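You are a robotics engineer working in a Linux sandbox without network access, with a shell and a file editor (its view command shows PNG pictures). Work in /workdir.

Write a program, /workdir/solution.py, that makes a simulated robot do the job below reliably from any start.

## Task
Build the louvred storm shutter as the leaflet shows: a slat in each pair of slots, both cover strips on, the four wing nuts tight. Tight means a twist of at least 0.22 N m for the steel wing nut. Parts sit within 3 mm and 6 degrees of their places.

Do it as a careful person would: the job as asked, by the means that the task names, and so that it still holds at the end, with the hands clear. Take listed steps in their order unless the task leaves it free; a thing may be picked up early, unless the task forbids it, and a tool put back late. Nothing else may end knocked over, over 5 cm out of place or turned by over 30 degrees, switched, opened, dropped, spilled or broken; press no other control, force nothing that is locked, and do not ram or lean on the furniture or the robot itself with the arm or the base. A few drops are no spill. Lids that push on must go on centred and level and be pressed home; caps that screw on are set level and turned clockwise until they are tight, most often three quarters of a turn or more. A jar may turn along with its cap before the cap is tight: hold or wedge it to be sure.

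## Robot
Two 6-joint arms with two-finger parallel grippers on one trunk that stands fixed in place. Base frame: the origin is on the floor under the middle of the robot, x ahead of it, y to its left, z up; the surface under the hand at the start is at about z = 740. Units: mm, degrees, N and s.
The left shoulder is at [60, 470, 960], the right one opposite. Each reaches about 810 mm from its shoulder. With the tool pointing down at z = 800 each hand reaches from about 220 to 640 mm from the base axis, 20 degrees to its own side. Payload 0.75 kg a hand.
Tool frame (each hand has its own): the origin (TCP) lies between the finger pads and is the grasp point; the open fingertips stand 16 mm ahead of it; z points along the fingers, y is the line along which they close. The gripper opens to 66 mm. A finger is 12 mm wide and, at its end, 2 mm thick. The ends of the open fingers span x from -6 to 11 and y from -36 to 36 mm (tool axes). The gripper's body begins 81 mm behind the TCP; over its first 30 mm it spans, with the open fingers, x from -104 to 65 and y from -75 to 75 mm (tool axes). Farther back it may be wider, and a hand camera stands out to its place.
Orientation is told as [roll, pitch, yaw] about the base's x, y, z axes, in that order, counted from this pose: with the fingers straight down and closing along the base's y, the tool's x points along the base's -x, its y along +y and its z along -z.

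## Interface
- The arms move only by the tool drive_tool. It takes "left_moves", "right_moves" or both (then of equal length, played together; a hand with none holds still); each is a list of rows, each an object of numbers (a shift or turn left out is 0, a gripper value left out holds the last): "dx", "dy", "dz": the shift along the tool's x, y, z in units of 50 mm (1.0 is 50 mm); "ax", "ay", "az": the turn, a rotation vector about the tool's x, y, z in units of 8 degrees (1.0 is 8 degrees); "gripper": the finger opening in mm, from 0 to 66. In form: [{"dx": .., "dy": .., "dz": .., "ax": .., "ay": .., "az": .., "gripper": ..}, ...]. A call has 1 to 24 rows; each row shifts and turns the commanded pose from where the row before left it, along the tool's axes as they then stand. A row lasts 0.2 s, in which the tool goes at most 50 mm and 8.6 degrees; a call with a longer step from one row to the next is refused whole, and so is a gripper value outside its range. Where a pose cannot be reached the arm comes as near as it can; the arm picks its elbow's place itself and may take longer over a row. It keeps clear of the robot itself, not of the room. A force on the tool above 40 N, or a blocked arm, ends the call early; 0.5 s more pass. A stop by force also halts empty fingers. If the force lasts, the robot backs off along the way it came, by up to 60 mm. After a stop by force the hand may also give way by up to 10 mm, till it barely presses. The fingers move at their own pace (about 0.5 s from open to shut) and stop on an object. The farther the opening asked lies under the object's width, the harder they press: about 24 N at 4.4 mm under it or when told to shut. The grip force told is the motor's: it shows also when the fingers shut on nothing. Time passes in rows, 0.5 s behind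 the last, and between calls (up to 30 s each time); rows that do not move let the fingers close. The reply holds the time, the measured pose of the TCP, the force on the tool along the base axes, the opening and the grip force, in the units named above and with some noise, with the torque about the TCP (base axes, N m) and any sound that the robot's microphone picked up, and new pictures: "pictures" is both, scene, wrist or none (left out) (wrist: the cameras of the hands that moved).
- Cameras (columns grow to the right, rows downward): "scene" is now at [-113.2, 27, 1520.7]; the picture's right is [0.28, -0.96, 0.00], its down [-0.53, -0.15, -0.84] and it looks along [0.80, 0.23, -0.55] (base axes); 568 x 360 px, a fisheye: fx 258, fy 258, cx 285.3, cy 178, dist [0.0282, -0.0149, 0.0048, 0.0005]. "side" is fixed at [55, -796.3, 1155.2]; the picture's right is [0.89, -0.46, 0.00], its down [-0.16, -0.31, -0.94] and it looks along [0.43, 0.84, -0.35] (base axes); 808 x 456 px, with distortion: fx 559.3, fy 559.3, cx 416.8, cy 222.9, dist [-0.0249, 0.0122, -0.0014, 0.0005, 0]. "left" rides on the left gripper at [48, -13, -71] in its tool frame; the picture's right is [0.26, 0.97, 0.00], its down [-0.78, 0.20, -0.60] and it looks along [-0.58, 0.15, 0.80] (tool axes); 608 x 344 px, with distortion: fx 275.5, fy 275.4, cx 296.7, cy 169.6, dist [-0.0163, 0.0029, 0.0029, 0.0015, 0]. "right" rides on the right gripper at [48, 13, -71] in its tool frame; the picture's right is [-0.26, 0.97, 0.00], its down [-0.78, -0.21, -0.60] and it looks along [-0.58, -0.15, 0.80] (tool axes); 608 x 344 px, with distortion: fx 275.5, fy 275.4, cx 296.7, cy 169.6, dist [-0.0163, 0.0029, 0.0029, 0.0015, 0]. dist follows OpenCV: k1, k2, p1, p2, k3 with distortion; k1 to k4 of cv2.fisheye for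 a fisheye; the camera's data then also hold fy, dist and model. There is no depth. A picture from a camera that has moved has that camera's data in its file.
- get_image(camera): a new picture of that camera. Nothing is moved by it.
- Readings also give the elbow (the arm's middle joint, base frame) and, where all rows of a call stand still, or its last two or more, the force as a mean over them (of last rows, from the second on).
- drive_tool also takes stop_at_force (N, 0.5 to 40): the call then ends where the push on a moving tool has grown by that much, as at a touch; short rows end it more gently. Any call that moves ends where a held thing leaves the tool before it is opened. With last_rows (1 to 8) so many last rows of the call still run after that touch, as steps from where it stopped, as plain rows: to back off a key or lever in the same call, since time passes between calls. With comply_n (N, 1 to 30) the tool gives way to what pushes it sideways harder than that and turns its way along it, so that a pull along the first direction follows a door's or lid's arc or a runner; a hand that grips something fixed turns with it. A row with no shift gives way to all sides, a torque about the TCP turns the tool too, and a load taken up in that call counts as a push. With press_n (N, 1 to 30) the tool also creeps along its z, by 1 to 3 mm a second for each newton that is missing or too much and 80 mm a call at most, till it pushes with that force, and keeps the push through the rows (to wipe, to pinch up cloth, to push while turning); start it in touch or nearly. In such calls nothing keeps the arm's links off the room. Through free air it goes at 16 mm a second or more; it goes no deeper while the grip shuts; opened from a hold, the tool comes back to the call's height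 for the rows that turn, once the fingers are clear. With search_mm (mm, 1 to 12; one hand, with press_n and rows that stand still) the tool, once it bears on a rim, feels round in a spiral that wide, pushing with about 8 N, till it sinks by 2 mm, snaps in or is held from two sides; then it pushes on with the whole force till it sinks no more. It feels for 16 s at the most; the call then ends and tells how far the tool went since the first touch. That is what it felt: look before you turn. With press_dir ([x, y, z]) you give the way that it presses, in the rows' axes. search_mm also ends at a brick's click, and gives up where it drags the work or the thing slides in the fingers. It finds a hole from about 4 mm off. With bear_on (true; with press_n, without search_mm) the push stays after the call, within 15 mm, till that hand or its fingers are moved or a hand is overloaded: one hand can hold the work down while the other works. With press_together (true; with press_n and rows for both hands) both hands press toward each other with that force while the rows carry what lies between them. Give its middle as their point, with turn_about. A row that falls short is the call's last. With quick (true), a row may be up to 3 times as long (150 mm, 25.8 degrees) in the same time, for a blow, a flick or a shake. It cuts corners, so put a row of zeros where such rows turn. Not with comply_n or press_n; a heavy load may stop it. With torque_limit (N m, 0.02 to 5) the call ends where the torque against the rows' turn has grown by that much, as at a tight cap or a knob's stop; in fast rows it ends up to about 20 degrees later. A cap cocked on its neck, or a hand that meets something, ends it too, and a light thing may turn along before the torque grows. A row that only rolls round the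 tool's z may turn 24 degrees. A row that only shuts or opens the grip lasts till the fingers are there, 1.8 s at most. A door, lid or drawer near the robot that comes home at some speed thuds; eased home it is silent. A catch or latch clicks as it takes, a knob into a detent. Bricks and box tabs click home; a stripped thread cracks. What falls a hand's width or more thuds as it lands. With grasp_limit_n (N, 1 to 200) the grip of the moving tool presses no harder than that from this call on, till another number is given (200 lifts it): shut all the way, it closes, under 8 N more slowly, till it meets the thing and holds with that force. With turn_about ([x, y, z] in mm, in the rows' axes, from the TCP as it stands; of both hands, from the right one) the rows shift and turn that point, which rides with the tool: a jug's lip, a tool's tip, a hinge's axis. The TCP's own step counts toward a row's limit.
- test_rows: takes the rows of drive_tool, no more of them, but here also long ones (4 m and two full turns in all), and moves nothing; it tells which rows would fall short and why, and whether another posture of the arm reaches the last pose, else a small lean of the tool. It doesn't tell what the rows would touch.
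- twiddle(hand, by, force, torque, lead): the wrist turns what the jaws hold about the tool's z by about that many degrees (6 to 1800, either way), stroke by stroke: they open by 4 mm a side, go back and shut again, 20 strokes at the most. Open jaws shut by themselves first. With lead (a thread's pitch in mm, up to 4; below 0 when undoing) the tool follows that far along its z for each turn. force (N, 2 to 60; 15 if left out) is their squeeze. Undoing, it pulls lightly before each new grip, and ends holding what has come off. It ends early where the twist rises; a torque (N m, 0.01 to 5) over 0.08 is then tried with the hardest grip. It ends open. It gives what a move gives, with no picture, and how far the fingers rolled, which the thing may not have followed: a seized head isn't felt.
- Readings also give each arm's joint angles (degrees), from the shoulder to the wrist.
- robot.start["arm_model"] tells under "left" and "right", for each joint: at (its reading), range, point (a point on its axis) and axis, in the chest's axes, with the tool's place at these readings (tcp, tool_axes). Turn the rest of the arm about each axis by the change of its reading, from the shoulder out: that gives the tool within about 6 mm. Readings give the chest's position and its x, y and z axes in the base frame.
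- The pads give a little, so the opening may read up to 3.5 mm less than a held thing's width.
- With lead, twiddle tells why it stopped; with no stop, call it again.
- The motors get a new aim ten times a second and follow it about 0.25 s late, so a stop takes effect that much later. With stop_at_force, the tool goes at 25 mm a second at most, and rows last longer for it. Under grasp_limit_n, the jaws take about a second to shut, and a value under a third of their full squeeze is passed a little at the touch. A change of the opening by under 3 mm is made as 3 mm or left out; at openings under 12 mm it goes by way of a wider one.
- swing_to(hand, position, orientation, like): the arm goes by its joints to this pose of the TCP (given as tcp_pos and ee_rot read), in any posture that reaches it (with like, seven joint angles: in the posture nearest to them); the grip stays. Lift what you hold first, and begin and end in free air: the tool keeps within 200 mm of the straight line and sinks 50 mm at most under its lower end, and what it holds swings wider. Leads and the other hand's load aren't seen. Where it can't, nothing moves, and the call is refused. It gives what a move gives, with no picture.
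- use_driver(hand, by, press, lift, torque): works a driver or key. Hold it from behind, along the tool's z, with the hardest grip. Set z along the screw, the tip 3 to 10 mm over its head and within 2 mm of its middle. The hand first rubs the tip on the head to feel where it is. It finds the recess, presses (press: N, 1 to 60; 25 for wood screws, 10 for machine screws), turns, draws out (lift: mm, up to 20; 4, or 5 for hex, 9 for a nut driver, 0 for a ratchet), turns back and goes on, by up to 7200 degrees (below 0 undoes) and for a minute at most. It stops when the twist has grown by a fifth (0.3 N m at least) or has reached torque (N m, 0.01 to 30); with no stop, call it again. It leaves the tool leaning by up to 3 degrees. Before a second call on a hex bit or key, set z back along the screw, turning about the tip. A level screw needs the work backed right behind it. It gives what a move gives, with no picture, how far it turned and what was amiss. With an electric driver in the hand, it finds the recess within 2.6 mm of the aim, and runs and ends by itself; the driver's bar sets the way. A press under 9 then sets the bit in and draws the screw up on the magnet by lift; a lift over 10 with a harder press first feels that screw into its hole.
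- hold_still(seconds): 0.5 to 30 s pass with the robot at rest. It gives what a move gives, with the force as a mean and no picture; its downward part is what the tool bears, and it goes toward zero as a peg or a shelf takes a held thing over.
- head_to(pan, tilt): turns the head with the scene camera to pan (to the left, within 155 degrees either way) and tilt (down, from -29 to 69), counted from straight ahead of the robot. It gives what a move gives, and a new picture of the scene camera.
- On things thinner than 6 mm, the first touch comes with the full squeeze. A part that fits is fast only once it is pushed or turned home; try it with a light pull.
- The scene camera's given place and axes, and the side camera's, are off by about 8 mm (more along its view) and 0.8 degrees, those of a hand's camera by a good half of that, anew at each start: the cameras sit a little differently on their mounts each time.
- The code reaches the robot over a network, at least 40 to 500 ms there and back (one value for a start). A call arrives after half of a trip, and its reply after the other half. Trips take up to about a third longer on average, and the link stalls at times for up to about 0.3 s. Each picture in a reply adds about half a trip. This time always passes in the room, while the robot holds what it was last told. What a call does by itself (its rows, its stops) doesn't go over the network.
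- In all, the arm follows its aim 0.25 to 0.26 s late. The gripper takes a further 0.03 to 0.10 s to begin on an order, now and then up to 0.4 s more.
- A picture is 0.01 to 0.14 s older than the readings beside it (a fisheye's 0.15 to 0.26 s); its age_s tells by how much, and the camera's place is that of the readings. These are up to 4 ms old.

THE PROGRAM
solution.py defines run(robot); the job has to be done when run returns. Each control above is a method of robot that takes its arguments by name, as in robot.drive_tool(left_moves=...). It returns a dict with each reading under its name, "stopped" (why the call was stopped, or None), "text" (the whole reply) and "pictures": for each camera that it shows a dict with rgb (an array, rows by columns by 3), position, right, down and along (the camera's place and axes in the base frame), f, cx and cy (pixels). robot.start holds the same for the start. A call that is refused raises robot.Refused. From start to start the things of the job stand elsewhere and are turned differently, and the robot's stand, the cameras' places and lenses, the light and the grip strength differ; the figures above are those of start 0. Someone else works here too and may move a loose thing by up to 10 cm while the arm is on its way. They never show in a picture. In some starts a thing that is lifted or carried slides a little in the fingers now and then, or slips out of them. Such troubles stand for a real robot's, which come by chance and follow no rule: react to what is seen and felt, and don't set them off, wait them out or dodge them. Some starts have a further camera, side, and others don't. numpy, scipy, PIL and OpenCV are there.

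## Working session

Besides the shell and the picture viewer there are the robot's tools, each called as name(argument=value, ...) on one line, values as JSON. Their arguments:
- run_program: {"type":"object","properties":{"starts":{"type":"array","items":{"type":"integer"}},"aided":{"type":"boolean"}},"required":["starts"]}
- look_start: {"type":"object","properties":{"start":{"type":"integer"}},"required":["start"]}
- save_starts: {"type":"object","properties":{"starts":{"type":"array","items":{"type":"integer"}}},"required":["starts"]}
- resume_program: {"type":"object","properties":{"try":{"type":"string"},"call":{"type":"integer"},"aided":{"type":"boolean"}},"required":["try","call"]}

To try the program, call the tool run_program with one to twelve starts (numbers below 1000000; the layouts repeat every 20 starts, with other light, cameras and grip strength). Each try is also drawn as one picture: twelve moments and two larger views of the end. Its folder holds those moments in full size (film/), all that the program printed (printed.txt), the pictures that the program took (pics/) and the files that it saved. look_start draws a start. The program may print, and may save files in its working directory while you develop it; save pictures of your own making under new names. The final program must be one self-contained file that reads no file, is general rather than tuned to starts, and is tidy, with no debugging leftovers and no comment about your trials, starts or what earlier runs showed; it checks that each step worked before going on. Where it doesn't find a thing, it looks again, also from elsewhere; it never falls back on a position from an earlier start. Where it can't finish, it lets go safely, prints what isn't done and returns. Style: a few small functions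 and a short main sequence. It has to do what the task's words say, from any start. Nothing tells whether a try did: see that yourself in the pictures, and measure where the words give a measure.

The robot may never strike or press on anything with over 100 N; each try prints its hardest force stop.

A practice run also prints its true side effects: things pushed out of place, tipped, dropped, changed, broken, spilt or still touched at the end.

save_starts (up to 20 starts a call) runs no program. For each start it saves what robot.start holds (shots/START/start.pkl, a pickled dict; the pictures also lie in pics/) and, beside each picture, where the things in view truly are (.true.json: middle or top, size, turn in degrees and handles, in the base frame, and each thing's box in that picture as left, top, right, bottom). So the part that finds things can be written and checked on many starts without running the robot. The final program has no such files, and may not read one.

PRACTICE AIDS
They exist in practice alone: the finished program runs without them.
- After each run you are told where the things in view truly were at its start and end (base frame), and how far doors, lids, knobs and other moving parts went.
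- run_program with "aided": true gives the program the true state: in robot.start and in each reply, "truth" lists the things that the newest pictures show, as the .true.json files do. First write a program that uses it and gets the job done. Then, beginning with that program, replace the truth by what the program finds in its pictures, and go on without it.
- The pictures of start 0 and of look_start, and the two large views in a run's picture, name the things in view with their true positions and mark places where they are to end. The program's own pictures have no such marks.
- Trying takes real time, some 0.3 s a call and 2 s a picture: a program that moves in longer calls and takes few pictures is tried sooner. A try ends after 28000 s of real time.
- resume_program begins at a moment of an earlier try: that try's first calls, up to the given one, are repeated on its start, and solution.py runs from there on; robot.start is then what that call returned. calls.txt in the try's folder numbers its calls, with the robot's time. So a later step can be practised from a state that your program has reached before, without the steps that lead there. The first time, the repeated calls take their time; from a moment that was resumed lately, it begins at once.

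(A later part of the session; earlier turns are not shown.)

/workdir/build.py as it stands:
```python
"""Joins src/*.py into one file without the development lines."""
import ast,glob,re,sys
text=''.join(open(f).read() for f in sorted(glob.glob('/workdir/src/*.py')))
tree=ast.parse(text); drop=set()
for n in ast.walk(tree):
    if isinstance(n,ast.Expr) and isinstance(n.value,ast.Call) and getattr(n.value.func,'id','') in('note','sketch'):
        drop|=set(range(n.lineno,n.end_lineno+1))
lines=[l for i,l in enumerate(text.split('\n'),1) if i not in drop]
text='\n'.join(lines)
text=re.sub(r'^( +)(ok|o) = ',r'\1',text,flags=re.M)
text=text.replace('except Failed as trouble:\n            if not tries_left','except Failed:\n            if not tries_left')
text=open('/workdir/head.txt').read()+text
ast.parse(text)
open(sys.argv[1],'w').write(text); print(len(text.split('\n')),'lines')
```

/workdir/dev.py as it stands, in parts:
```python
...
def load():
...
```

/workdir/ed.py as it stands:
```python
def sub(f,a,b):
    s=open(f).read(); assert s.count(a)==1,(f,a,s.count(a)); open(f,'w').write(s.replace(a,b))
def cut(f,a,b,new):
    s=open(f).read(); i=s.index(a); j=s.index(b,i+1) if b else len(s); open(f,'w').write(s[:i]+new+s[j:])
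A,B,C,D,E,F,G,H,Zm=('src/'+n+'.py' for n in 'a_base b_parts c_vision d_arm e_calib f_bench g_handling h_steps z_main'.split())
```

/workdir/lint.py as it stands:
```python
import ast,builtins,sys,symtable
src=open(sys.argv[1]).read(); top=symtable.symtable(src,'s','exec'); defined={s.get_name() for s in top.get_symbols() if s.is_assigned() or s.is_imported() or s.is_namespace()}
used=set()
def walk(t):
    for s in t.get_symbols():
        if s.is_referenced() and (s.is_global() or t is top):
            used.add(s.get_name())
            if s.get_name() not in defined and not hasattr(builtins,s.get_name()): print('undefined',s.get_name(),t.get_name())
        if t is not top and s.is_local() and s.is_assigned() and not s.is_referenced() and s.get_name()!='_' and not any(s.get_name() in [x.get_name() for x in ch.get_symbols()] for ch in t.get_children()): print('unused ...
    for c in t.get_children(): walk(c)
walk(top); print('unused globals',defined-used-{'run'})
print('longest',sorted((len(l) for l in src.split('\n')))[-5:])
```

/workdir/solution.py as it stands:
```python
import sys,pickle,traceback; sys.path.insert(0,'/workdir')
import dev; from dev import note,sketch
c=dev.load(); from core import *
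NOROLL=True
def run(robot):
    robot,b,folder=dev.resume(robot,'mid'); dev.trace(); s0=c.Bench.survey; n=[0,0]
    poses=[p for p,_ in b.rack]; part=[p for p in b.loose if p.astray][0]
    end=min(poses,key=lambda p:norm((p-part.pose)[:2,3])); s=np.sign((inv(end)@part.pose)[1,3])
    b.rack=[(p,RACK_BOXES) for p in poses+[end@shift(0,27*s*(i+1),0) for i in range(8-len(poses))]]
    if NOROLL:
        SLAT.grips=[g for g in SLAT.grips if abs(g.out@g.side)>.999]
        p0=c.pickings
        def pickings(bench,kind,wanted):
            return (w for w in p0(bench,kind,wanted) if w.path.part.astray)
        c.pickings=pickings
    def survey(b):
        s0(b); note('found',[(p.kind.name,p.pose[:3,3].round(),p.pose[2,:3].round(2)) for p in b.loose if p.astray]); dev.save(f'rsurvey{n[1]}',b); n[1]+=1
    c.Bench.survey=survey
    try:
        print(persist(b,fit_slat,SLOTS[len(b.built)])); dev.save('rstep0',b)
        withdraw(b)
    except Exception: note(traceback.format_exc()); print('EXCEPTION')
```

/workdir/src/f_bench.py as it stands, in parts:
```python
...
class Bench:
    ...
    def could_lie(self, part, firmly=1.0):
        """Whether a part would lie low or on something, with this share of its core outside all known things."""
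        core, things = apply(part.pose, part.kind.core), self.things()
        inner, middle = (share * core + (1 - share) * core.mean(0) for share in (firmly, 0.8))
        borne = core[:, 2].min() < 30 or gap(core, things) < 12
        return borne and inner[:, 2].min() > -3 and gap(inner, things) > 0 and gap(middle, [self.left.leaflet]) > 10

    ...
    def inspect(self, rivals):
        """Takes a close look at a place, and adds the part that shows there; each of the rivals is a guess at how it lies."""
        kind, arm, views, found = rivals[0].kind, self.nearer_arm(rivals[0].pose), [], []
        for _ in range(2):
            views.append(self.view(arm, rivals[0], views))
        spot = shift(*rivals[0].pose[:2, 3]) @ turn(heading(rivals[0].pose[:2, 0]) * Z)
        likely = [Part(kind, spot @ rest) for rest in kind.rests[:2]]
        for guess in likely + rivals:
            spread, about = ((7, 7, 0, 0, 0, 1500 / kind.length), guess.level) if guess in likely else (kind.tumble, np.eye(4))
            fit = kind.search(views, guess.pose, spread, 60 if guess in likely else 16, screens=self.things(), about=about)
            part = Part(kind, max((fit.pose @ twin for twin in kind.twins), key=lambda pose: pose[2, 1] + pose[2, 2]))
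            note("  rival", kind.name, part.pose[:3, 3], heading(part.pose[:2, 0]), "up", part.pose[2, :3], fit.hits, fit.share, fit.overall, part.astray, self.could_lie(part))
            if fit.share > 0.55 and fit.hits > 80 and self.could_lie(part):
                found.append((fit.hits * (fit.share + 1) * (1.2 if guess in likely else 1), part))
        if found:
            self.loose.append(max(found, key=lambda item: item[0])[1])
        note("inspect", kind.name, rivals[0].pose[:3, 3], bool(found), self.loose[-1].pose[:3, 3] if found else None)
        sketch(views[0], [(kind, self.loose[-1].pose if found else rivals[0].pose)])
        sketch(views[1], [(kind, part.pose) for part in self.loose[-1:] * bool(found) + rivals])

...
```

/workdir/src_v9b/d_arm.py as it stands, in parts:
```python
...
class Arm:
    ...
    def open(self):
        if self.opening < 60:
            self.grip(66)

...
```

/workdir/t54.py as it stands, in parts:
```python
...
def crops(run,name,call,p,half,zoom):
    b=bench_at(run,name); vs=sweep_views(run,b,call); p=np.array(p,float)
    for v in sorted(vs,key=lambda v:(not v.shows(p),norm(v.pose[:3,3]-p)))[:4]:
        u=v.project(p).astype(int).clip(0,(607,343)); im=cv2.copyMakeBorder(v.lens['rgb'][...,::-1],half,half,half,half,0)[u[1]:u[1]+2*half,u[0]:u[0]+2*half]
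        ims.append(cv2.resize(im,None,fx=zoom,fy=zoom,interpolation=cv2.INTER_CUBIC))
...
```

```bash
cd /workdir; export OMP_NUM_THREADS=1 OPENBLAS_NUM_THREADS=1; python - <<'E'
from ed import *
sub(F,"""if fit.share > 0.55 and fit.hits > 80 and self.could_lie(part):""","""if fit.share > 0.5 and fit.overall > 0.6 and fit.hits > 80 and self.could_lie(part):""")
E
cp -r src src_v10; python build.py solution.py; cp solution.py final_v10.py; python -c "import solution"; awk 'length>135' solution.py | wc -l; awk '{ if (length>m) m=length } END {print m}' solution.py; python lint.py 2>&1 | tail; grep -n "note\|sketch" solution.py; head -20 solution.py
```

```text
1646 lines
0
135
Traceback (most recent call last):
  File "/workdir/lint.py", line 2, in <module>
    src=open(sys.argv[1]).read(); top=symtable.symtable(src,'s','exec'); defined={s.get_name() for s in top.get_symbols() if s.is_assigned() or s.is_imported() or s.is_namespace()}
             ~~~~~~~~^^^
IndexError: list index out of range
"""Builds the louvred storm shutter: eight slats, two cover strips, four tight wing nuts.

The arms are soft and their readings are off, so each is first calibrated on the frame with its own camera.
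Every part is found by its edges, measured again in the fingers by the other hand's camera, set in, and checked.
"""
import contextlib
import copy
import functools
import itertools
from collections import namedtuple

import cv2
import numpy as np
from numpy.linalg import inv, norm
from scipy.optimize import least_squares


class Failed(Exception):
    """A step did not work."""
```

```bash
cd /workdir; python lint.py solution.py
```

```text
unused local __init__ View
unused local moved View
unused local project View
unused local inside View
unused local shows View
unused local outline View
unused local against_table View
unused local brown against_table
unused local __init__ Model
unused local visible Model
unused local insight Model
unused local match Model
unused local fit Model
unused local search Model
unused local normals __init__
unused local sight visible
unused local front finger_boxes
unused local low finger_boxes
unused local high finger_boxes
unused local __init__ Arm
unused local read Arm
unused local take_in Arm
unused local pose_at Arm
unused local joints_for Arm
unused local slack Arm
unused local send Arm
unused local follow Arm
unused local line Arm
unused local nudge Arm
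unused local miss Arm
unused local settle Arm
unused local grip Arm
unused local open Arm
unused local rest Arm
unused local look Arm
unused local forearm Arm
unused local forearm_points Arm
unused local shape Arm
unused local tall_things Arm
unused local room Arm
unused local raised Arm
unused local route Arm
unused local travel Arm
unused local park Arm
unused local sight calibrate
unused local __init__ Grip
unused local __init__ Kind
unused local apart Kind
unused local __init__ Part
unused local up Part
unused local astray Part
unused local level Part
unused local __init__ Bench
unused local suits Bench
unused local viewpoint Bench
unused local follow_frame Bench
unused local nearer_arm Bench
unused local sweep Bench
unused local could_lie Bench
unused local guesses Bench
unused local missing Bench
unused local inspect Bench
unused local survey Bench
unused local slats guesses
unused local spot inspect
unused local taker takings
unused local at slat_paths
unused local stages slat_paths
unused local flip slat_paths
unused local yaw strip_paths
unused local stages nut_paths
unused local yaw nut_paths
unused local pose start_nut
unused local screens find_on_stud
unused local foot arc_for
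unused local pinch arc_for
unused globals set()
longest [133, 134, 134, 135, 135]
```

run_program(starts=[100,101,103,104,105,106,107,108,110,113,114,139])

```text
start 100: the program ran to its end; ended at 3404 s after 1997 calls; force stops 0; side effects: none; picture: runs/050_start100/film.png
truly, at the start (base frame, mm): white louvre slat middle [446.0, 522.0, 772.0], turned -60.0 degrees; white louvre slat middle [460.0, 499.0, 772.0], turned -60.0 degrees; white louvre slat middle [473.0, 475.0, 772.0], turned -60.0 degrees; white louvre slat middle [487.0, 452.0, 772.0], turned -60.0 degrees; white louvre slat middle [500.0, 428.0, 772.0], turned -60.0 degrees; white louvre slat middle [513.0, 405.0, 772.0], turned -60.0 degrees; white louvre slat middle [527.0, 381.0, 772.0], turned -60.0 degrees; white louvre slat middle [540.0, 358.0, 772.0], turned -60.0 degrees; yellow cover strip middle [480.0, -153.0, 746.0], turned -4.0 degrees; yellow cover strip middle [485.0, -220.0, 746.0], turned 0.0 degrees; steel wing nut middle [555.0, -291.0, 750.0], turned -10.0 degrees; steel wing nut middle [505.0, -411.0, 750.0], turned 129.0 degrees; steel wing nut middle [320.0, -339.0, 750.0], turned 15.0 degrees; steel wing nut middle [314.0, -274.0, 750.0], turned 142.0 degrees; wooden slat holder middle [493.0, 440.0, 751.0], turned -60.0 degrees; teal shutter frame middle [490.0, 100.0, 772.0], turned -90.0 degrees
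truly, at the end (base frame, mm): white louvre slat middle [489.0, 225.0, 763.0], turned 90.0 degrees; white louvre slat middle [489.0, 189.0, 763.0], turned 90.0 degrees; white louvre slat middle [489.0, 9.0, 763.0], turned -90.0 degrees; white louvre slat middle [489.0, 81.0, 763.0], turned -90.0 degrees; white louvre slat middle [489.0, 153.0, 763.0], turned -90.0 degrees; white louvre slat middle [489.0, 117.0, 763.0], turned 90.0 degrees; white louvre slat middle [489.0, 45.0, 763.0], turned -90.0 degrees; white louvre slat middle [489.0, -27.0, 763.0], turned -90.0 degrees; yellow cover strip middle [597.0, 99.0, 790.0], turned 90.0 degrees; yellow cover strip middle [381.0, 101.0, 790.0], turned 90.0 degrees; steel wing nut middle [382.0, 220.0, 806.0], turned -8.0 degrees; steel wing nut middle [598.0, 219.0, 806.0], turned -155.0 degrees; steel wing nut middle [381.0, -20.0, 806.0], turned -72.0 degrees; steel wing nut middle [597.0, -21.0, 806.0], turned 32.0 degrees; wooden slat holder middle [493.0, 441.0, 751.0], turned -60.0 degrees
A try has failed: the right arm is stopped: it cannot go on.
The shutter is built.

start 101: the program ran to its end; ended at 3519 s after 1624 calls; force stops 0; side effects: none; picture: runs/050_start101/film.png
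truly, at the start (base frame, mm): white louvre slat middle [443.0, 564.0, 772.0], turned -58.0 degrees; white louvre slat middle [458.0, 541.0, 772.0], turned -58.0 degrees; white louvre slat middle [472.0, 518.0, 772.0], turned -58.0 degrees; white louvre slat middle [486.0, 495.0, 772.0], turned -58.0 degrees; white louvre slat middle [501.0, 472.0, 772.0], turned -58.0 degrees; white louvre slat middle [515.0, 449.0, 772.0], turned -58.0 degrees; white louvre slat middle [529.0, 426.0, 772.0], turned -58.0 degrees; white louvre slat middle [543.0, 403.0, 772.0], turned -58.0 degrees; yellow cover strip middle [447.0, -149.0, 746.0], turned 1.0 degrees; yellow cover strip middle [502.0, -238.0, 746.0], turned 0.0 degrees; steel wing nut middle [452.0, -303.0, 750.0], turned -101.0 degrees; steel wing nut middle [283.0, -219.0, 750.0], turned 73.0 degrees; steel wing nut middle [592.0, -311.0, 750.0], turned -173.0 degrees; steel wing nut middle [239.0, -243.0, 750.0], turned 99.0 degrees; teal shutter frame middle [440.0, 100.0, 772.0], turned -90.0 degrees; wooden slat holder middle [493.0, 483.0, 751.0], turned -58.0 degrees
truly, at the end (base frame, mm): white louvre slat middle [439.0, 189.0, 763.0], turned 90.0 degrees; white louvre slat middle [439.0, 153.0, 763.0], turned 90.0 degrees; white louvre slat middle [439.0, -27.0, 763.0], turned -90.0 degrees; white louvre slat middle [440.0, 45.0, 763.0], turned 90.0 degrees; white louvre slat middle [439.0, 81.0, 763.0], turned 90.0 degrees; white louvre slat middle [440.0, 225.0, 763.0], turned 90.0 degrees; white louvre slat middle [439.0, 117.0, 763.0], turned 90.0 degrees; white louvre slat middle [440.0, 9.0, 763.0], turned 90.0 degrees; yellow cover strip middle [548.0, 100.0, 790.0], turned 90.0 degrees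; yellow cover strip middle [331.0, 99.0, 790.0], turned 90.0 degrees; steel wing nut middle [547.0, 219.0, 806.0], turned 47.0 degrees; steel wing nut middle [331.0, 219.0, 806.0], turned -145.0 degrees; steel wing nut middle [547.0, -21.0, 806.0], turned -145.0 degrees; steel wing nut middle [331.0, -21.0, 806.0], turned -157.0 degrees; wooden slat holder middle [493.0, 483.0, 751.0], turned -58.0 degrees
The shutter is built.

start 103: the program ran to its end; ended at 3295 s after 1791 calls; force stops 0; side effects: none; picture: runs/050_start103/film.png
truly, at the start (base frame, mm): white louvre slat middle [399.0, 505.0, 772.0], turned -98.0 degrees; white louvre slat middle [395.0, 478.0, 772.0], turned -98.0 degrees; white louvre slat middle [391.0, 451.0, 772.0], turned -98.0 degrees; white louvre slat middle [387.0, 425.0, 772.0], turned -98.0 degrees; white louvre slat middle [383.0, 398.0, 772.0], turned -98.0 degrees; white louvre slat middle [379.0, 371.0, 772.0], turned -98.0 degrees; white louvre slat middle [375.0, 344.0, 772.0], turned -98.0 degrees; white louvre slat middle [371.0, 318.0, 772.0], turned -98.0 degrees; yellow cover strip middle [419.0, -199.0, 746.0], turned 4.0 degrees; yellow cover strip middle [433.0, -278.0, 746.0], turned 2.0 degrees; steel wing nut middle [309.0, -433.0, 750.0], turned 30.0 degrees; steel wing nut middle [425.0, -369.0, 750.0], turned 56.0 degrees; steel wing nut middle [560.0, -363.0, 750.0], turned -101.0 degrees; steel wing nut middle [333.0, -371.0, 750.0], turned 129.0 degrees; teal shutter frame middle [440.0, 50.0, 772.0], turned -90.0 degrees; wooden slat holder middle [385.0, 411.0, 751.0], turned -98.0 degrees
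truly, at the end (base frame, mm): white louvre slat middle [439.0, 104.0, 763.0], turned 90.0 degrees; white louvre slat middle [438.0, 32.0, 763.0], turned 90.0 degrees; white louvre slat middle [438.0, -40.0, 763.0], turned 90.0 degrees; white louvre slat middle [440.0, 176.0, 763.0], turned 90.0 degrees; white louvre slat middle [438.0, -76.0, 763.0], turned 90.0 degrees; white louvre slat middle [438.0, -4.0, 763.0], turned -90.0 degrees; white louvre slat middle [438.0, 68.0, 763.0], turned 90.0 degrees; white louvre slat middle [439.0, 140.0, 763.0], turned 90.0 degrees; yellow cover strip middle [331.0, 51.0, 790.0], turned -90.0 degrees; yellow cover strip middle [548.0, 49.0, 790.0], turned -90.0 degrees; steel wing nut middle [331.0, -70.0, 806.0], turned -46.0 degrees; steel wing nut middle [548.0, 170.0, 806.0], turned -165.0 degrees; steel wing nut middle [547.0, -70.0, 806.0], turned -131.0 degrees; steel wing nut middle [332.0, 170.0, 806.0], turned 157.0 degrees; wooden slat holder middle [385.0, 411.0, 751.0], turned -98.0 degrees
The shutter is built.

start 104: the program ran to its end; ended at 3240 s after 1727 calls; force stops 0; side effects: none; picture: runs/050_start104/film.png
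truly, at the start (base frame, mm): white louvre slat middle [364.0, 506.0, 772.0], turned -80.0 degrees; white louvre slat middle [368.0, 479.0, 772.0], turned -80.0 degrees; white louvre slat middle [373.0, 452.0, 772.0], turned -80.0 degrees; white louvre slat middle [378.0, 426.0, 772.0], turned -80.0 degrees; white louvre slat middle [383.0, 399.0, 772.0], turned -80.0 degrees; white louvre slat middle [388.0, 373.0, 772.0], turned -80.0 degrees; white louvre slat middle [393.0, 346.0, 772.0], turned -80.0 degrees; white louvre slat middle [397.0, 320.0, 772.0], turned -80.0 degrees; yellow cover strip middle [393.0, -199.0, 746.0], turned -5.0 degrees; yellow cover strip middle [474.0, -282.0, 746.0], turned 3.0 degrees; steel wing nut middle [509.0, -443.0, 750.0], turned -49.0 degrees; steel wing nut middle [475.0, -368.0, 750.0], turned 113.0 degrees; steel wing nut middle [227.0, -375.0, 750.0], turned -100.0 degrees; steel wing nut middle [223.0, -282.0, 750.0], turned -170.0 degrees; teal shutter frame middle [390.0, 50.0, 772.0], turned -90.0 degrees; wooden slat holder middle [381.0, 413.0, 751.0], turned -80.0 degrees
truly, at the end (base frame, mm): white louvre slat middle [389.0, -76.0, 763.0], turned 90.0 degrees; white louvre slat middle [389.0, -40.0, 763.0], turned 90.0 degrees; white louvre slat middle [390.0, -4.0, 763.0], turned 90.0 degrees; white louvre slat middle [389.0, 32.0, 763.0], turned 90.0 degrees; white louvre slat middle [389.0, 68.0, 763.0], turned -90.0 degrees; white louvre slat middle [389.0, 104.0, 763.0], turned 90.0 degrees; white louvre slat middle [389.0, 140.0, 763.0], turned 90.0 degrees; white louvre slat middle [389.0, 176.0, 763.0], turned 90.0 degrees; yellow cover strip middle [498.0, 51.0, 790.0], turned -90.0 degrees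; yellow cover strip middle [281.0, 51.0, 790.0], turned -90.0 degrees; steel wing nut middle [497.0, 170.0, 806.0], turned 34.0 degrees; steel wing nut middle [498.0, -70.0, 806.0], turned -4.0 degrees; steel wing nut middle [282.0, -70.0, 806.0], turned -25.0 degrees; steel wing nut middle [281.0, 170.0, 806.0], turned 92.0 degrees; wooden slat holder middle [380.0, 413.0, 751.0], turned -80.0 degrees
A try has failed: there is no place to lay the wing nut for another grip.
A try has failed: the wing nut has slipped out of the fingers.
A try has failed: the wing nut has slipped out of the fingers.
The shutter is built.

start 105: the program ran to its end; ended at 2774 s after 1513 calls; force stops 0; side effects: none; picture: runs/050_start105/film.png
truly, at the start (base frame, mm): white louvre slat middle [439.0, 369.0, 772.0], turned -57.0 degrees; white louvre slat middle [454.0, 346.0, 772.0], turned -57.0 degrees; white louvre slat middle [469.0, 324.0, 772.0], turned -57.0 degrees; white louvre slat middle [484.0, 301.0, 772.0], turned -57.0 degrees; white louvre slat middle [498.0, 279.0, 772.0], turned -57.0 degrees; white louvre slat middle [513.0, 256.0, 772.0], turned -57.0 degrees; white louvre slat middle [528.0, 234.0, 772.0], turned -57.0 degrees; white louvre slat middle [543.0, 211.0, 772.0], turned -57.0 degrees; yellow cover strip middle [432.0, -304.0, 746.0], turned -2.0 degrees; yellow cover strip middle [430.0, -364.0, 746.0], turned 1.0 degrees; steel wing nut middle [471.0, -546.0, 750.0], turned -161.0 degrees; steel wing nut middle [643.0, -537.0, 750.0], turned 0.0 degrees; steel wing nut middle [384.0, -468.0, 750.0], turned 32.0 degrees; steel wing nut middle [297.0, -440.0, 750.0], turned -106.0 degrees; teal shutter frame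 middle [440.0, -50.0, 772.0], turned -90.0 degrees; wooden slat holder middle [491.0, 290.0, 751.0], turned -57.0 degrees
truly, at the end (base frame, mm): white louvre slat middle [441.0, -68.0, 763.0], turned 90.0 degrees; white louvre slat middle [441.0, -32.0, 763.0], turned 90.0 degrees; white louvre slat middle [441.0, 40.0, 763.0], turned 90.0 degrees; white louvre slat middle [441.0, 76.0, 763.0], turned -90.0 degrees; white louvre slat middle [441.0, 4.0, 763.0], turned -90.0 degrees; white louvre slat middle [441.0, -104.0, 763.0], turned -90.0 degrees; white louvre slat middle [441.0, -140.0, 763.0], turned -90.0 degrees; white louvre slat middle [440.0, -176.0, 763.0], turned -90.0 degrees; yellow cover strip middle [333.0, -49.0, 790.0], turned 90.0 degrees; yellow cover strip middle [548.0, -49.0, 790.0], turned -90.0 degrees; steel wing nut middle [548.0, 70.0, 806.0], turned 134.0 degrees; steel wing nut middle [332.0, 70.0, 806.0], turned 80.0 degrees; steel wing nut middle [548.0, -170.0, 806.0], turned 161.0 degrees; steel wing nut middle [332.0, -170.0, 806.0], turned -98.0 degrees
The shutter is built.

start 106: the program ran to its end; ended at 12748 s after 8176 calls; force stops 0; side effects: none; picture: runs/050_start106/film.png
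truly, at the start (base frame, mm): white louvre slat middle [578.0, 367.0, 772.0], turned -105.0 degrees; white louvre slat middle [571.0, 341.0, 772.0], turned -105.0 degrees; white louvre slat middle [564.0, 315.0, 772.0], turned -105.0 degrees; white louvre slat middle [556.0, 289.0, 772.0], turned -105.0 degrees; white louvre slat middle [549.0, 263.0, 772.0], turned -105.0 degrees; white louvre slat middle [542.0, 237.0, 772.0], turned -105.0 degrees; white louvre slat middle [535.0, 211.0, 772.0], turned -105.0 degrees; white louvre slat middle [528.0, 185.0, 772.0], turned -105.0 degrees; yellow cover strip middle [611.0, -352.0, 746.0], turned -2.0 degrees; yellow cover strip middle [496.0, -417.0, 746.0], turned -2.0 degrees; steel wing nut middle [505.0, -615.0, 750.0], turned -119.0 degrees; steel wing nut middle [596.0, -595.0, 750.0], turned -130.0 degrees; steel wing nut middle [314.0, -195.0, 750.0], turned -140.0 degrees; steel wing nut middle [750.0, -461.0, 750.0], turned -81.0 degrees; teal shutter frame middle [490.0, -100.0, 772.0], turned -90.0 degrees; wooden slat holder middle [553.0, 276.0, 751.0], turned -105.0 degrees
truly, at the end (base frame, mm): white louvre slat middle [491.0, -46.0, 763.0], turned 90.0 degrees; white louvre slat middle [490.0, 26.0, 763.0], turned 90.0 degrees; white louvre slat middle [491.0, -10.0, 763.0], turned -90.0 degrees; white louvre slat middle [491.0, -82.0, 763.0], turned 90.0 degrees; white louvre slat middle [491.0, -118.0, 763.0], turned 90.0 degrees; white louvre slat middle [491.0, -154.0, 763.0], turned 90.0 degrees; white louvre slat middle [490.0, -190.0, 763.0], turned -90.0 degrees; white louvre slat middle [490.0, -226.0, 763.0], turned -90.0 degrees; yellow cover strip middle [382.0, -101.0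, 790.0], turned 90.0 degrees; yellow cover strip middle [598.0, -99.0, 790.0], turned -90.0 degrees; steel wing nut middle [598.0, -220.0, 806.0], turned 137.0 degrees; steel wing nut middle [381.0, 19.0, 806.0], turned -160.0 degrees; steel wing nut middle [597.0, 20.0, 806.0], turned 129.0 degrees; steel wing nut middle [382.0, -221.0, 806.0], turned 130.0 degrees
A try has failed: the wing nut does not get tight.
A try has failed: the wing nut does not get tight.
A try has failed: the wing nut does not get tight.
A try has failed: the wing nut does not get tight.
A try has failed: the wing nut does not get tight.
A try has failed: the wing nut does not get tight.
A try has failed: the wing nut does not get tight.
A try has failed: the wing nut does not get tight.
Stopped, because a wing nut cannot be fitted. Not done: the wing nut at (108, 120).

start 107: the program ran to its end; ended at 3218 s after 1715 calls; force stops 0; side effects: none; picture: runs/050_start107/film.png
truly, at the start (base frame, mm): white louvre slat middle [495.0, 331.0, 772.0], turned -87.0 degrees; white louvre slat middle [496.0, 304.0, 772.0], turned -87.0 degrees; white louvre slat middle [498.0, 277.0, 772.0], turned -87.0 degrees; white louvre slat middle [499.0, 250.0, 772.0], turned -87.0 degrees; white louvre slat middle [501.0, 223.0, 772.0], turned -87.0 degrees; white louvre slat middle [502.0, 196.0, 772.0], turned -87.0 degrees; white louvre slat middle [504.0, 169.0, 772.0], turned -87.0 degrees; white louvre slat middle [505.0, 142.0, 772.0], turned -87.0 degrees; yellow cover strip middle [440.0, -364.0, 746.0], turned 0.0 degrees; yellow cover strip middle [515.0, -461.0, 746.0], turned 3.0 degrees; steel wing nut middle [330.0, -555.0, 750.0], turned -17.0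 degrees; steel wing nut middle [397.0, -574.0, 750.0], turned 180.0 degrees; steel wing nut middle [502.0, -557.0, 750.0], turned 144.0 degrees; steel wing nut middle [615.0, -552.0, 750.0], turned -14.0 degrees; teal shutter frame middle [440.0, -100.0, 772.0], turned -90.0 degrees; wooden slat holder middle [500.0, 236.0, 751.0], turned -87.0 degrees
truly, at the end (base frame, mm): white louvre slat middle [439.0, 26.0, 763.0], turned 90.0 degrees; white louvre slat middle [440.0, -10.0, 763.0], turned -90.0 degrees; white louvre slat middle [441.0, -46.0, 763.0], turned 90.0 degrees; white louvre slat middle [441.0, -82.0, 763.0], turned -90.0 degrees; white louvre slat middle [441.0, -118.0, 763.0], turned 90.0 degrees; white louvre slat middle [441.0, -154.0, 763.0], turned -90.0 degrees; white louvre slat middle [441.0, -190.0, 763.0], turned -90.0 degrees; white louvre slat middle [441.0, -226.0, 763.0], turned -90.0 degrees; yellow cover strip middle [548.0, -99.0, 790.0], turned -90.0 degrees; yellow cover strip middle [333.0, -100.0, 790.0], turned 90.0 degrees; steel wing nut middle [332.0, 21.0, 806.0], turned -55.0 degrees; steel wing nut middle [548.0, -219.0, 806.0], turned 87.0 degrees; steel wing nut middle [548.0, 21.0, 806.0], turned 138.0 degrees; steel wing nut middle [332.0, -219.0, 806.0], turned 49.0 degrees
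A try has failed: the wing nut has slipped out of the fingers.
A try has failed: the wing nut is no longer where it was.
The shutter is built.

start 108: the program ran to its end; ended at 2732 s after 1675 calls; force stops 0; side effects: none; picture: runs/050_start108/film.png
truly, at the start (base frame, mm): white louvre slat middle [365.0, 400.0, 772.0], turned -64.0 degrees; white louvre slat middle [377.0, 376.0, 772.0], turned -64.0 degrees; white louvre slat middle [389.0, 351.0, 772.0], turned -64.0 degrees; white louvre slat middle [400.0, 327.0, 772.0], turned -64.0 degrees; white louvre slat middle [412.0, 303.0, 772.0], turned -64.0 degrees; white louvre slat middle [424.0, 278.0, 772.0], turned -64.0 degrees; white louvre slat middle [435.0, 254.0, 772.0], turned -64.0 degrees; white louvre slat middle [447.0, 230.0, 772.0], turned -64.0 degrees; yellow cover strip middle [559.0, -438.0, 746.0], turned 4.0 degrees; yellow cover strip middle [450.0, -371.0, 746.0], turned 1.0 degrees; steel wing nut middle [415.0, -293.0, 750.0], turned -159.0 degrees; steel wing nut middle [298.0, -540.0, 750.0], turned 62.0 degrees; steel wing nut middle [288.0, -463.0, 750.0], turned 111.0 degrees; steel wing nut middle [410.0, -544.0, 750.0], turned 46.0 degrees; wooden slat holder middle [406.0, 315.0, 751.0], turned -64.0 degrees; teal shutter frame middle [440.0, -50.0, 772.0], turned -90.0 degrees
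truly, at the end (base frame, mm): white louvre slat middle [440.0, -177.0, 763.0], turned 90.0 degrees; white louvre slat middle [441.0, -141.0, 763.0], turned 90.0 degrees; white louvre slat middle [440.0, -105.0, 763.0], turned 90.0 degrees; white louvre slat middle [439.0, -69.0, 763.0], turned 90.0 degrees; white louvre slat middle [440.0, -33.0, 763.0], turned 90.0 degrees; white louvre slat middle [439.0, 3.0, 763.0], turned 90.0 degrees; white louvre slat middle [439.0, 39.0, 763.0], turned 90.0 degrees; white louvre slat middle [438.0, 75.0, 763.0], turned -90.0 degrees; yellow cover strip middle [332.0, -51.0, 790.0], turned 90.0 degrees; yellow cover strip middle [548.0, -50.0, 790.0], turned -90.0 degrees; steel wing nut middle [331.0, 69.0, 806.0], turned -153.0 degrees; steel wing nut middle [332.0, -171.0, 806.0], turned -148.0 degrees; steel wing nut middle [548.0, -170.0, 806.0], turned 150.0 degrees
The shutter is built.

start 110: the program ran to its end; ended at 3271 s after 1802 calls; force stops 0; side effects: none; picture: runs/050_start110/film.png
truly, at the start (base frame, mm): white louvre slat middle [419.0, 472.0, 772.0], turned -53.0 degrees; white louvre slat middle [435.0, 450.0, 772.0], turned -53.0 degrees; white louvre slat middle [451.0, 428.0, 772.0], turned -53.0 degrees; white louvre slat middle [467.0, 407.0, 772.0], turned -53.0 degrees; white louvre slat middle [483.0, 385.0, 772.0], turned -53.0 degrees; white louvre slat middle [499.0, 363.0, 772.0], turned -53.0 degrees; white louvre slat middle [515.0, 342.0, 772.0], turned -53.0 degrees; white louvre slat middle [532.0, 320.0, 772.0], turned -53.0 degrees; yellow cover strip middle [485.0, -199.0, 746.0], turned -2.0 degrees; yellow cover strip middle [524.0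, -264.0, 746.0], turned -1.0 degrees; steel wing nut middle [658.0, -382.0, 750.0], turned -87.0 degrees; steel wing nut middle [476.0, -382.0, 750.0], turned 65.0 degrees; steel wing nut middle [356.0, -448.0, 750.0], turned -49.0 degrees; steel wing nut middle [433.0, -456.0, 750.0], turned -126.0 degrees; wooden slat holder middle [475.0, 396.0, 751.0], turned -53.0 degrees; teal shutter frame middle [490.0, 50.0, 772.0], turned -90.0 degrees
truly, at the end (base frame, mm): white louvre slat middle [490.0, 176.0, 763.0], turned 90.0 degrees; white louvre slat middle [490.0, -76.0, 763.0], turned 90.0 degrees; white louvre slat middle [491.0, -4.0, 763.0], turned -90.0 degrees; white louvre slat middle [491.0, 32.0, 763.0], turned 90.0 degrees; white louvre slat middle [491.0, 104.0, 763.0], turned 90.0 degrees; white louvre slat middle [490.0, 140.0, 763.0], turned 90.0 degrees; white louvre slat middle [490.0, 68.0, 763.0], turned -90.0 degrees; white louvre slat middle [490.0, -40.0, 763.0], turned -90.0 degrees; yellow cover strip middle [598.0, 50.0, 790.0], turned 90.0 degrees; yellow cover strip middle [382.0, 50.0, 790.0], turned 90.0 degrees; steel wing nut middle [382.0, -69.0, 806.0], turned -53.0 degrees; steel wing nut middle [598.0, 170.0, 806.0], turned -66.0 degrees; steel wing nut middle [382.0, 171.0, 806.0], turned -133.0 degrees; steel wing nut middle [598.0, -70.0, 806.0], turned 32.0 degrees; wooden slat holder middle [473.0, 398.0, 751.0], turned -53.0 degrees
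A try has failed: the cover strip does not go onto its studs.
The shutter is built.

start 113: the program ran to its end; ended at 3006 s after 1638 calls; force stops 0; side effects: none; picture: runs/050_start113/film.png
truly, at the start (base frame, mm): white louvre slat middle [355.0, 405.0, 772.0], turned -84.0 degrees; white louvre slat middle [358.0, 379.0, 772.0], turned -84.0 degrees; white louvre slat middle [360.0, 352.0, 772.0], turned -84.0 degrees; white louvre slat middle [363.0, 325.0, 772.0], turned -84.0 degrees; white louvre slat middle [366.0, 298.0, 772.0], turned -84.0 degrees; white louvre slat middle [369.0, 271.0, 772.0], turned -84.0 degrees; white louvre slat middle [372.0, 244.0, 772.0], turned -84.0 degrees; white louvre slat middle [375.0, 218.0, 772.0], turned -84.0 degrees; yellow cover strip middle [418.0, -298.0, 746.0], turned 2.0 degrees; yellow cover strip middle [473.0, -384.0, 746.0], turned 6.0 degrees; steel wing nut middle [591.0, -473.0, 750.0], turned 139.0 degrees; steel wing nut middle [244.0, -96.0, 750.0], turned -76.0 degrees; steel wing nut middle [251.0, -398.0, 750.0], turned -26.0 degrees; steel wing nut middle [599.0, -163.0, 750.0], turned -113.0 degrees; teal shutter frame middle [440.0, -50.0, 772.0], turned -90.0 degrees; wooden slat holder middle [365.0, 311.0, 751.0], turned -84.0 degrees
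truly, at the end (base frame, mm): white louvre slat middle [440.0, -176.0, 763.0], turned -90.0 degrees; white louvre slat middle [440.0, -140.0, 763.0], turned -90.0 degrees; white louvre slat middle [440.0, -104.0, 763.0], turned 90.0 degrees; white louvre slat middle [440.0, -68.0, 763.0], turned -90.0 degrees; white louvre slat middle [440.0, -32.0, 763.0], turned 90.0 degrees; white louvre slat middle [441.0, 4.0, 763.0], turned 90.0 degrees; white louvre slat middle [441.0, 40.0, 763.0], turned 90.0 degrees; white louvre slat middle [441.0, 76.0, 763.0], turned 90.0 degrees; yellow cover strip middle [548.0, -50.0, 790.0], turned -90.0 degrees; yellow cover strip middle [333.0, -50.0, 790.0], turned 90.0 degrees; steel wing nut middle [548.0, -170.0, 806.0], turned 166.0 degrees; steel wing nut middle [332.0, -169.0, 806.0], turned 64.0 degrees; steel wing nut middle [332.0, 71.0, 806.0], turned -152.0 degrees; steel wing nut middle [548.0, 70.0, 806.0], turned -36.0 degrees; wooden slat holder middle [364.0, 313.0, 751.0], turned -84.0 degrees
The shutter is built.

start 114: the program ran to its end; ended at 3188 s after 1780 calls; force stops 0; side effects: none; picture: runs/050_start114/film.png
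truly, at the start (base frame, mm): white louvre slat middle [492.0, 518.0, 772.0], turned -113.0 degrees; white louvre slat middle [481.0, 493.0, 772.0], turned -113.0 degrees; white louvre slat middle [471.0, 469.0, 772.0], turned -113.0 degrees; white louvre slat middle [460.0, 444.0, 772.0], turned -113.0 degrees; white louvre slat middle [449.0, 419.0, 772.0], turned -113.0 degrees; white louvre slat middle [439.0, 394.0, 772.0], turned -113.0 degrees; white louvre slat middle [428.0, 369.0, 772.0], turned -113.0 degrees; white louvre slat middle [418.0, 344.0, 772.0], turned -113.0 degrees; yellow cover strip middle [541.0, -210.0, 746.0], turned 1.0 degrees; yellow cover strip middle [485.0, -270.0, 746.0], turned 0.0 degrees; steel wing nut middle [432.0, -363.0, 750.0], turned 169.0 degrees; steel wing nut middle [424.0, -439.0, 750.0], turned 64.0 degrees; steel wing nut middle [528.0, -320.0, 750.0], turned -169.0 degrees; steel wing nut middle [765.0, -312.0, 750.0], turned -132.0 degrees; teal shutter frame middle [490.0, 50.0, 772.0], turned -90.0 degrees; wooden slat holder middle [455.0, 431.0, 751.0], turned -113.0 degrees
truly, at the end (base frame, mm): white louvre slat middle [489.0, 139.0, 763.0], turned -90.0 degrees; white louvre slat middle [488.0, 103.0, 763.0], turned 90.0 degrees; white louvre slat middle [488.0, 67.0, 763.0], turned 90.0 degrees; white louvre slat middle [489.0, 31.0, 763.0], turned 90.0 degrees; white louvre slat middle [489.0, -5.0, 763.0], turned 90.0 degrees; white louvre slat middle [489.0, -41.0, 763.0], turned 90.0 degrees; white louvre slat middle [489.0, -77.0, 763.0], turned 90.0 degrees; white louvre slat middle [489.0, 175.0, 763.0], turned 90.0 degrees; yellow cover strip middle [597.0, 50.0, 790.0], turned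 90.0 degrees; yellow cover strip middle [381.0, 50.0, 790.0], turned -90.0 degrees; steel wing nut middle [597.0, 170.0, 806.0], turned 157.0 degrees; steel wing nut middle [598.0, -70.0, 806.0], turned -136.0 degrees; steel wing nut middle [381.0, 169.0, 806.0], turned 98.0 degrees; steel wing nut middle [382.0, -71.0, 806.0], turned 176.0 degrees; wooden slat holder middle [455.0, 431.0, 751.0], turned -113.0 degrees
A try has failed: the fingers miss the wing nut.
The shutter is built.

start 139: the program ran to its end; ended at 3559 s after 1908 calls; force stops 0; side effects: none; picture: runs/050_start139/film.png
truly, at the start (base frame, mm): white louvre slat middle [475.0, 514.0, 772.0], turned -60.0 degrees; white louvre slat middle [489.0, 491.0, 772.0], turned -60.0 degrees; white louvre slat middle [502.0, 468.0, 772.0], turned -60.0 degrees; white louvre slat middle [516.0, 444.0, 772.0], turned -60.0 degrees; white louvre slat middle [530.0, 421.0, 772.0], turned -60.0 degrees; white louvre slat middle [544.0, 398.0, 772.0], turned -60.0 degrees; white louvre slat middle [557.0, 374.0, 772.0], turned -60.0 degrees; white louvre slat middle [571.0, 351.0, 772.0], turned -60.0 degrees; yellow cover strip middle [426.0, -405.0, 746.0], turned 88.0 degrees; yellow cover strip middle [703.0, -288.0, 746.0], turned -172.0 degrees; steel wing nut middle [598.0, -372.0, 750.0], turned -88.0 degrees; steel wing nut middle [363.0, -446.0, 750.0], turned 107.0 degrees; steel wing nut middle [515.0, -369.0, 750.0], turned 144.0 degrees; steel wing nut middle [652.0, -446.0, 750.0], turned -28.0 degrees; wooden slat holder middle [523.0, 433.0, 751.0], turned -60.0 degrees; teal shutter frame middle [540.0, 50.0, 772.0], turned -90.0 degrees
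truly, at the end (base frame, mm): white louvre slat middle [540.0, 104.0, 763.0], turned 90.0 degrees; white louvre slat middle [540.0, 140.0, 763.0], turned 90.0 degrees; white louvre slat middle [540.0, 68.0, 763.0], turned 90.0 degrees; white louvre slat middle [540.0, 32.0, 763.0], turned 90.0 degrees; white louvre slat middle [541.0, -4.0, 763.0], turned -90.0 degrees; white louvre slat middle [540.0, -40.0, 763.0], turned 90.0 degrees; white louvre slat middle [541.0, -76.0, 763.0], turned -90.0 degrees; white louvre slat middle [540.0, 176.0, 763.0], turned 90.0 degrees; yellow cover strip middle [648.0, 51.0, 790.0], turned -90.0 degrees; yellow cover strip middle [433.0, 50.0, 790.0], turned -90.0 degrees; steel wing nut middle [432.0, 170.0, 806.0], turned 47.0 degrees; steel wing nut middle [648.0, -70.0, 806.0], turned 34.0 degrees; steel wing nut middle [648.0, 170.0, 806.0], turned 157.0 degrees; steel wing nut middle [432.0, -70.0, 806.0], turned 116.0 degrees
The shutter is built.
```

```bash
cd /workdir; ls runs/050_start106 runs/050_start106/pics | head -30; ls runs/050_start106/pics | wc -l; wc runs/050_start106/calls.txt; sed -n '1p;2p;1500,1503p' runs/050_start106/calls.txt | cut -c1-300; tail -5 runs/050_start106/printed.txt; ls runs/050_start108/pics | tail -8
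```

```text
runs/050_start106:
calls.txt
film
film.png
pics
printed.txt
solution.py

runs/050_start106/pics:
000_left.json
000_left.png
000_right.json
000_right.png
000_scene.json
000_scene.png
000_side.json
000_side.png
004_scene.json
004_scene.png
008_left.json
008_left.png
011_left.json
011_left.png
015_left.json
015_left.png
018_left.json
018_left.png
022_left.json
022_left.png
025_left.json
828
  8176  32704 204123 runs/050_start106/calls.txt
1 3.3 s drive_tool
2 6.8 s drive_tool
1500 2695.2 s drive_tool
1501 2696.5 s hold_still
1502 2696.7 s get_image
1503 2698.9 s drive_tool
A try has failed: the wing nut does not get tight.
A try has failed: the wing nut does not get tight.
A try has failed: the wing nut does not get tight.
A try has failed: the wing nut does not get tight.
Stopped, because a wing nut cannot be fitted. Not done: the wing nut at (108, 120).
949_right.json
949_right.png
966_left.json
966_left.png
971_left.json
971_left.png
982_left.json
982_left.png
```

View /workdir/runs/050_start106/film.png

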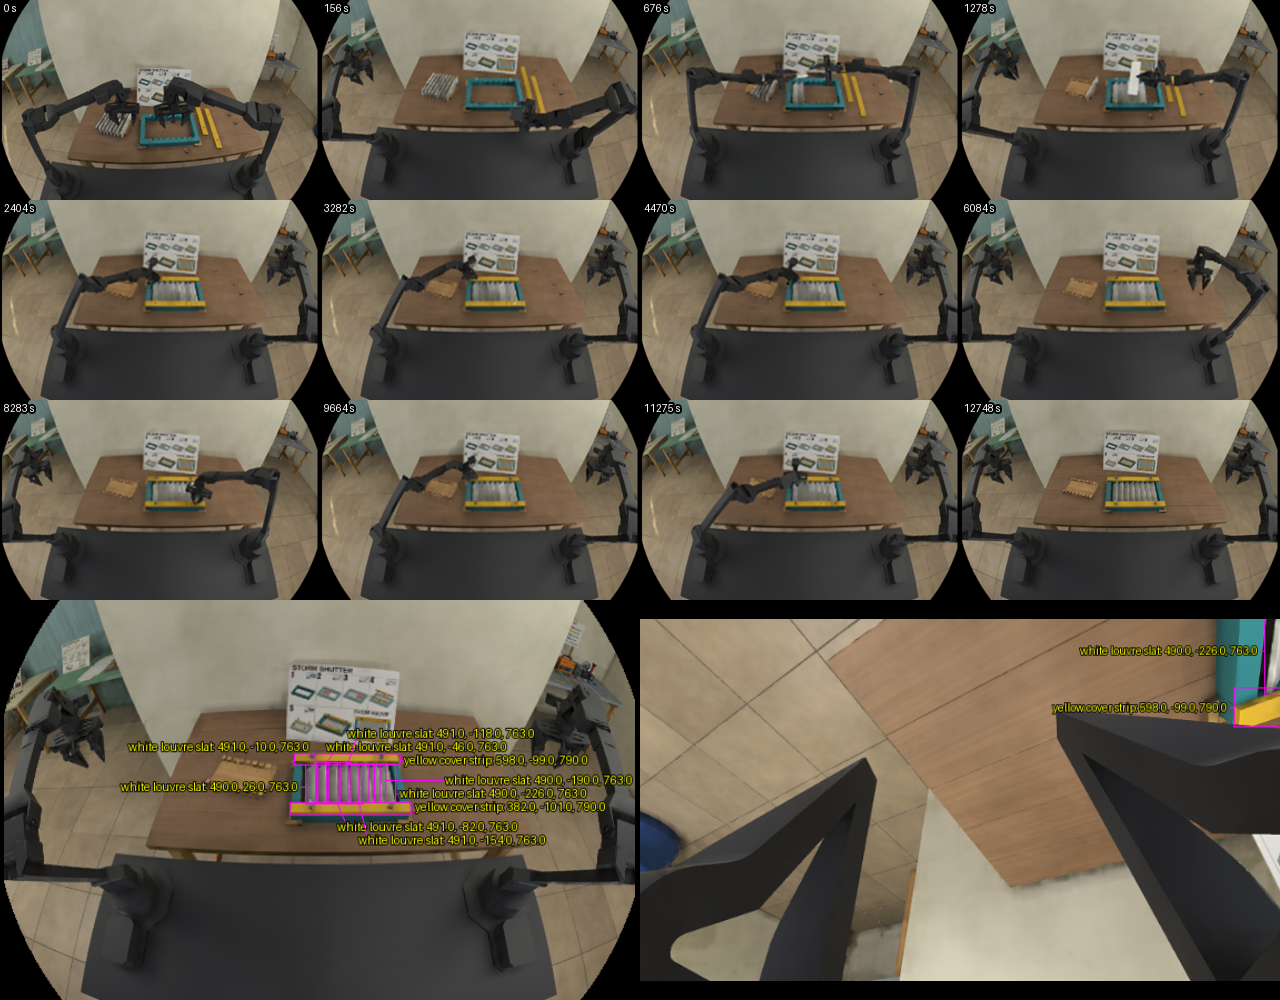

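```bash
cd /workdir; python - <<'E'
import glob,re,os
L=[l.split() for l in open('runs/050_start106/calls.txt')]
pics=sorted((int(os.path.basename(f).split('_')[0]),os.path.basename(f)) for f in glob.glob('runs/050_start106/pics/*.png'))
print([p[1][:-4] for p in pics if 1050<p[0]<2600])
# durations
s=''
for i in range(1380,1640):
    s+=f"{'' if L[i][3]=='drive_tool' else L[i][3][0]}{float(L[i][1])-float(L[i-1][1]):.1f} "
print(s)
E
```

```text
['1053_left', '1453_left', '1458_left', '1575_left', '1579_left', '1742_left', '1746_left', '1886_left', '1892_left', '2012_left', '2016_left', '2122_left', '2125_left', '2128_left', '2131_left', '2134_left', '2137_left', '2140_left', '2143_left', '2146_left', '2149_left', '2153_right', '2156_right', '2159_right', '2162_right', '2165_right', '2168_right', '2171_right', '2174_right', '2177_right', '2180_right', '2184_right', '2190_right', '2197_left', '2200_left', '2337_left', '2342_left', '2460_left', '2464_left', '2599_left']
h1.3 g0.2 2.0 2.9 1.0 h1.3 g0.2 2.1 1.3 2.4 1.1 1.4 0.9 1.0 0.9 0.9 2.0 1.6 1.9 1.3 2.8 0.9 1.0 1.6 4.0 1.4 1.1 2.9 0.9 1.0 1.6 2.6 1.0 0.9 1.0 1.0 0.9 1.0 0.9 0.9 1.0 1.0 1.5 2.8 0.9 2.0 2.7 1.4 2.9 0.9 1.4 2.7 0.9 1.0 0.9 1.0 1.0 0.9 1.0 0.9 1.1 1.0 1.3 3.0 0.9 1.4 2.6 1.0 0.9 1.1 1.0 0.9 1.0 0.9 1.0 0.9 1.0 1.8 3.0 1.0 0.9 1.4 4.9 1.4 2.7 0.9 1.0 0.9 0.9 1.0 1.0 0.9 1.9 3.7 1.4 2.8 0.9 1.0 1.0 0.9 1.9 2.6 1.0 1.0 1.0 0.9 1.0 0.9 1.1 0.9 0.9 1.0 2.2 2.7 1.2 1.4 1.3 1.5 1.2 3.8 h1.3 g0.2 2.2 1.0 h1.2 g0.3 4.3 2.2 0.9 1.4 1.0 1.0 0.9 1.0 1.0 2.1 1.6 1.5 1.4 2.8 1.0 0.9 1.0 0.9 1.0 0.9 1.4 3.1 1.4 0.9 2.9 0.9 1.6 2.5 0.9 1.0 0.9 1.0 0.9 1.0 0.9 1.0 0.9 0.9 1.0 1.4 2.8 1.1 1.1 1.8 3.5 1.3 2.9 0.9 1.0 1.3 3.2 1.0 1.3 0.9 1.0 0.9 1.0 0.9 1.0 0.9 1.1 1.3 2.8 1.0 1.1 1.0 0.9 1.0 1.5 2.8 0.9 1.0 1.1 1.0 0.9 1.0 0.9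 1.0 0.9 1.0 1.3 2.8 0.9 1.6 3.2 1.0 1.0 1.0 1.0 1.1 0.9 1.0 1.0 0.9 1.0 1.3 3.0 1.0 1.0 0.9 1.1 1.8 2.9 1.0 0.9 1.0 1.0 0.9 1.1 1.0 0.9 1.0 1.4 2.7 1.1 0.9 1.0 1.0 1.0 0.9 1.0 0.9 1.6 2.6 0.9 1.1 1.0 1.0 0.9 1.0 0.9 1.2 1.0 0.9 
```

```bash
cd /workdir; cat > t87.py <<'E'
import glob,re,os,cv2,json,sys,numpy as np
sys.path.insert(0,'.')
run=sys.argv[1]; P=np.array(eval(sys.argv[2]),float); lo,hi=int(sys.argv[3]),int(sys.argv[4]); 
pics=sorted((int(os.path.basename(f).split('_')[0]),f) for f in glob.glob(run+'/pics/*.png'))
out=[]
for n,f in pics:
    if not lo<n<hi or 'scene' in f or 'side' in f: continue
    j=json.load(open(f[:-4]+'.json')); d=P-np.array(j['position']); z=d@j['along']
    if z<20 or z>330: continue
    u=j['cx']+j.get('f',j.get('fx'))*(d@j['right'])/z; v=j['cy']+j.get('f',j.get('fx'))*(d@j['down'])/z
    if not(0<u<608 and 0<v<344): continue
    im=cv2.copyMakeBorder(cv2.imread(f),80,80,80,80,0); r=int(min(75,275*42/z)); u,v=int(u)+80,int(v)+80
    c=cv2.resize(im[v-r:v+r,u-r:u+r],(220,220),interpolation=cv2.INTER_CUBIC); cv2.putText(c,str(n),(2,16),0,.6,(0,0,255),2); out.append(c)
out=out[:24] if len(sys.argv)<6 else out[-int(sys.argv[5]):]
while len(out)%6: out.append(np.zeros((220,220,3),np.uint8))
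cv2.imwrite('v/crops.png',np.vstack([np.hstack(out[i:i+6]) for i in range(0,len(out),6)]))
E
python t87.py runs/050_start106 "(597,20,806)" 1000 2700
```

```text
(no output)
```

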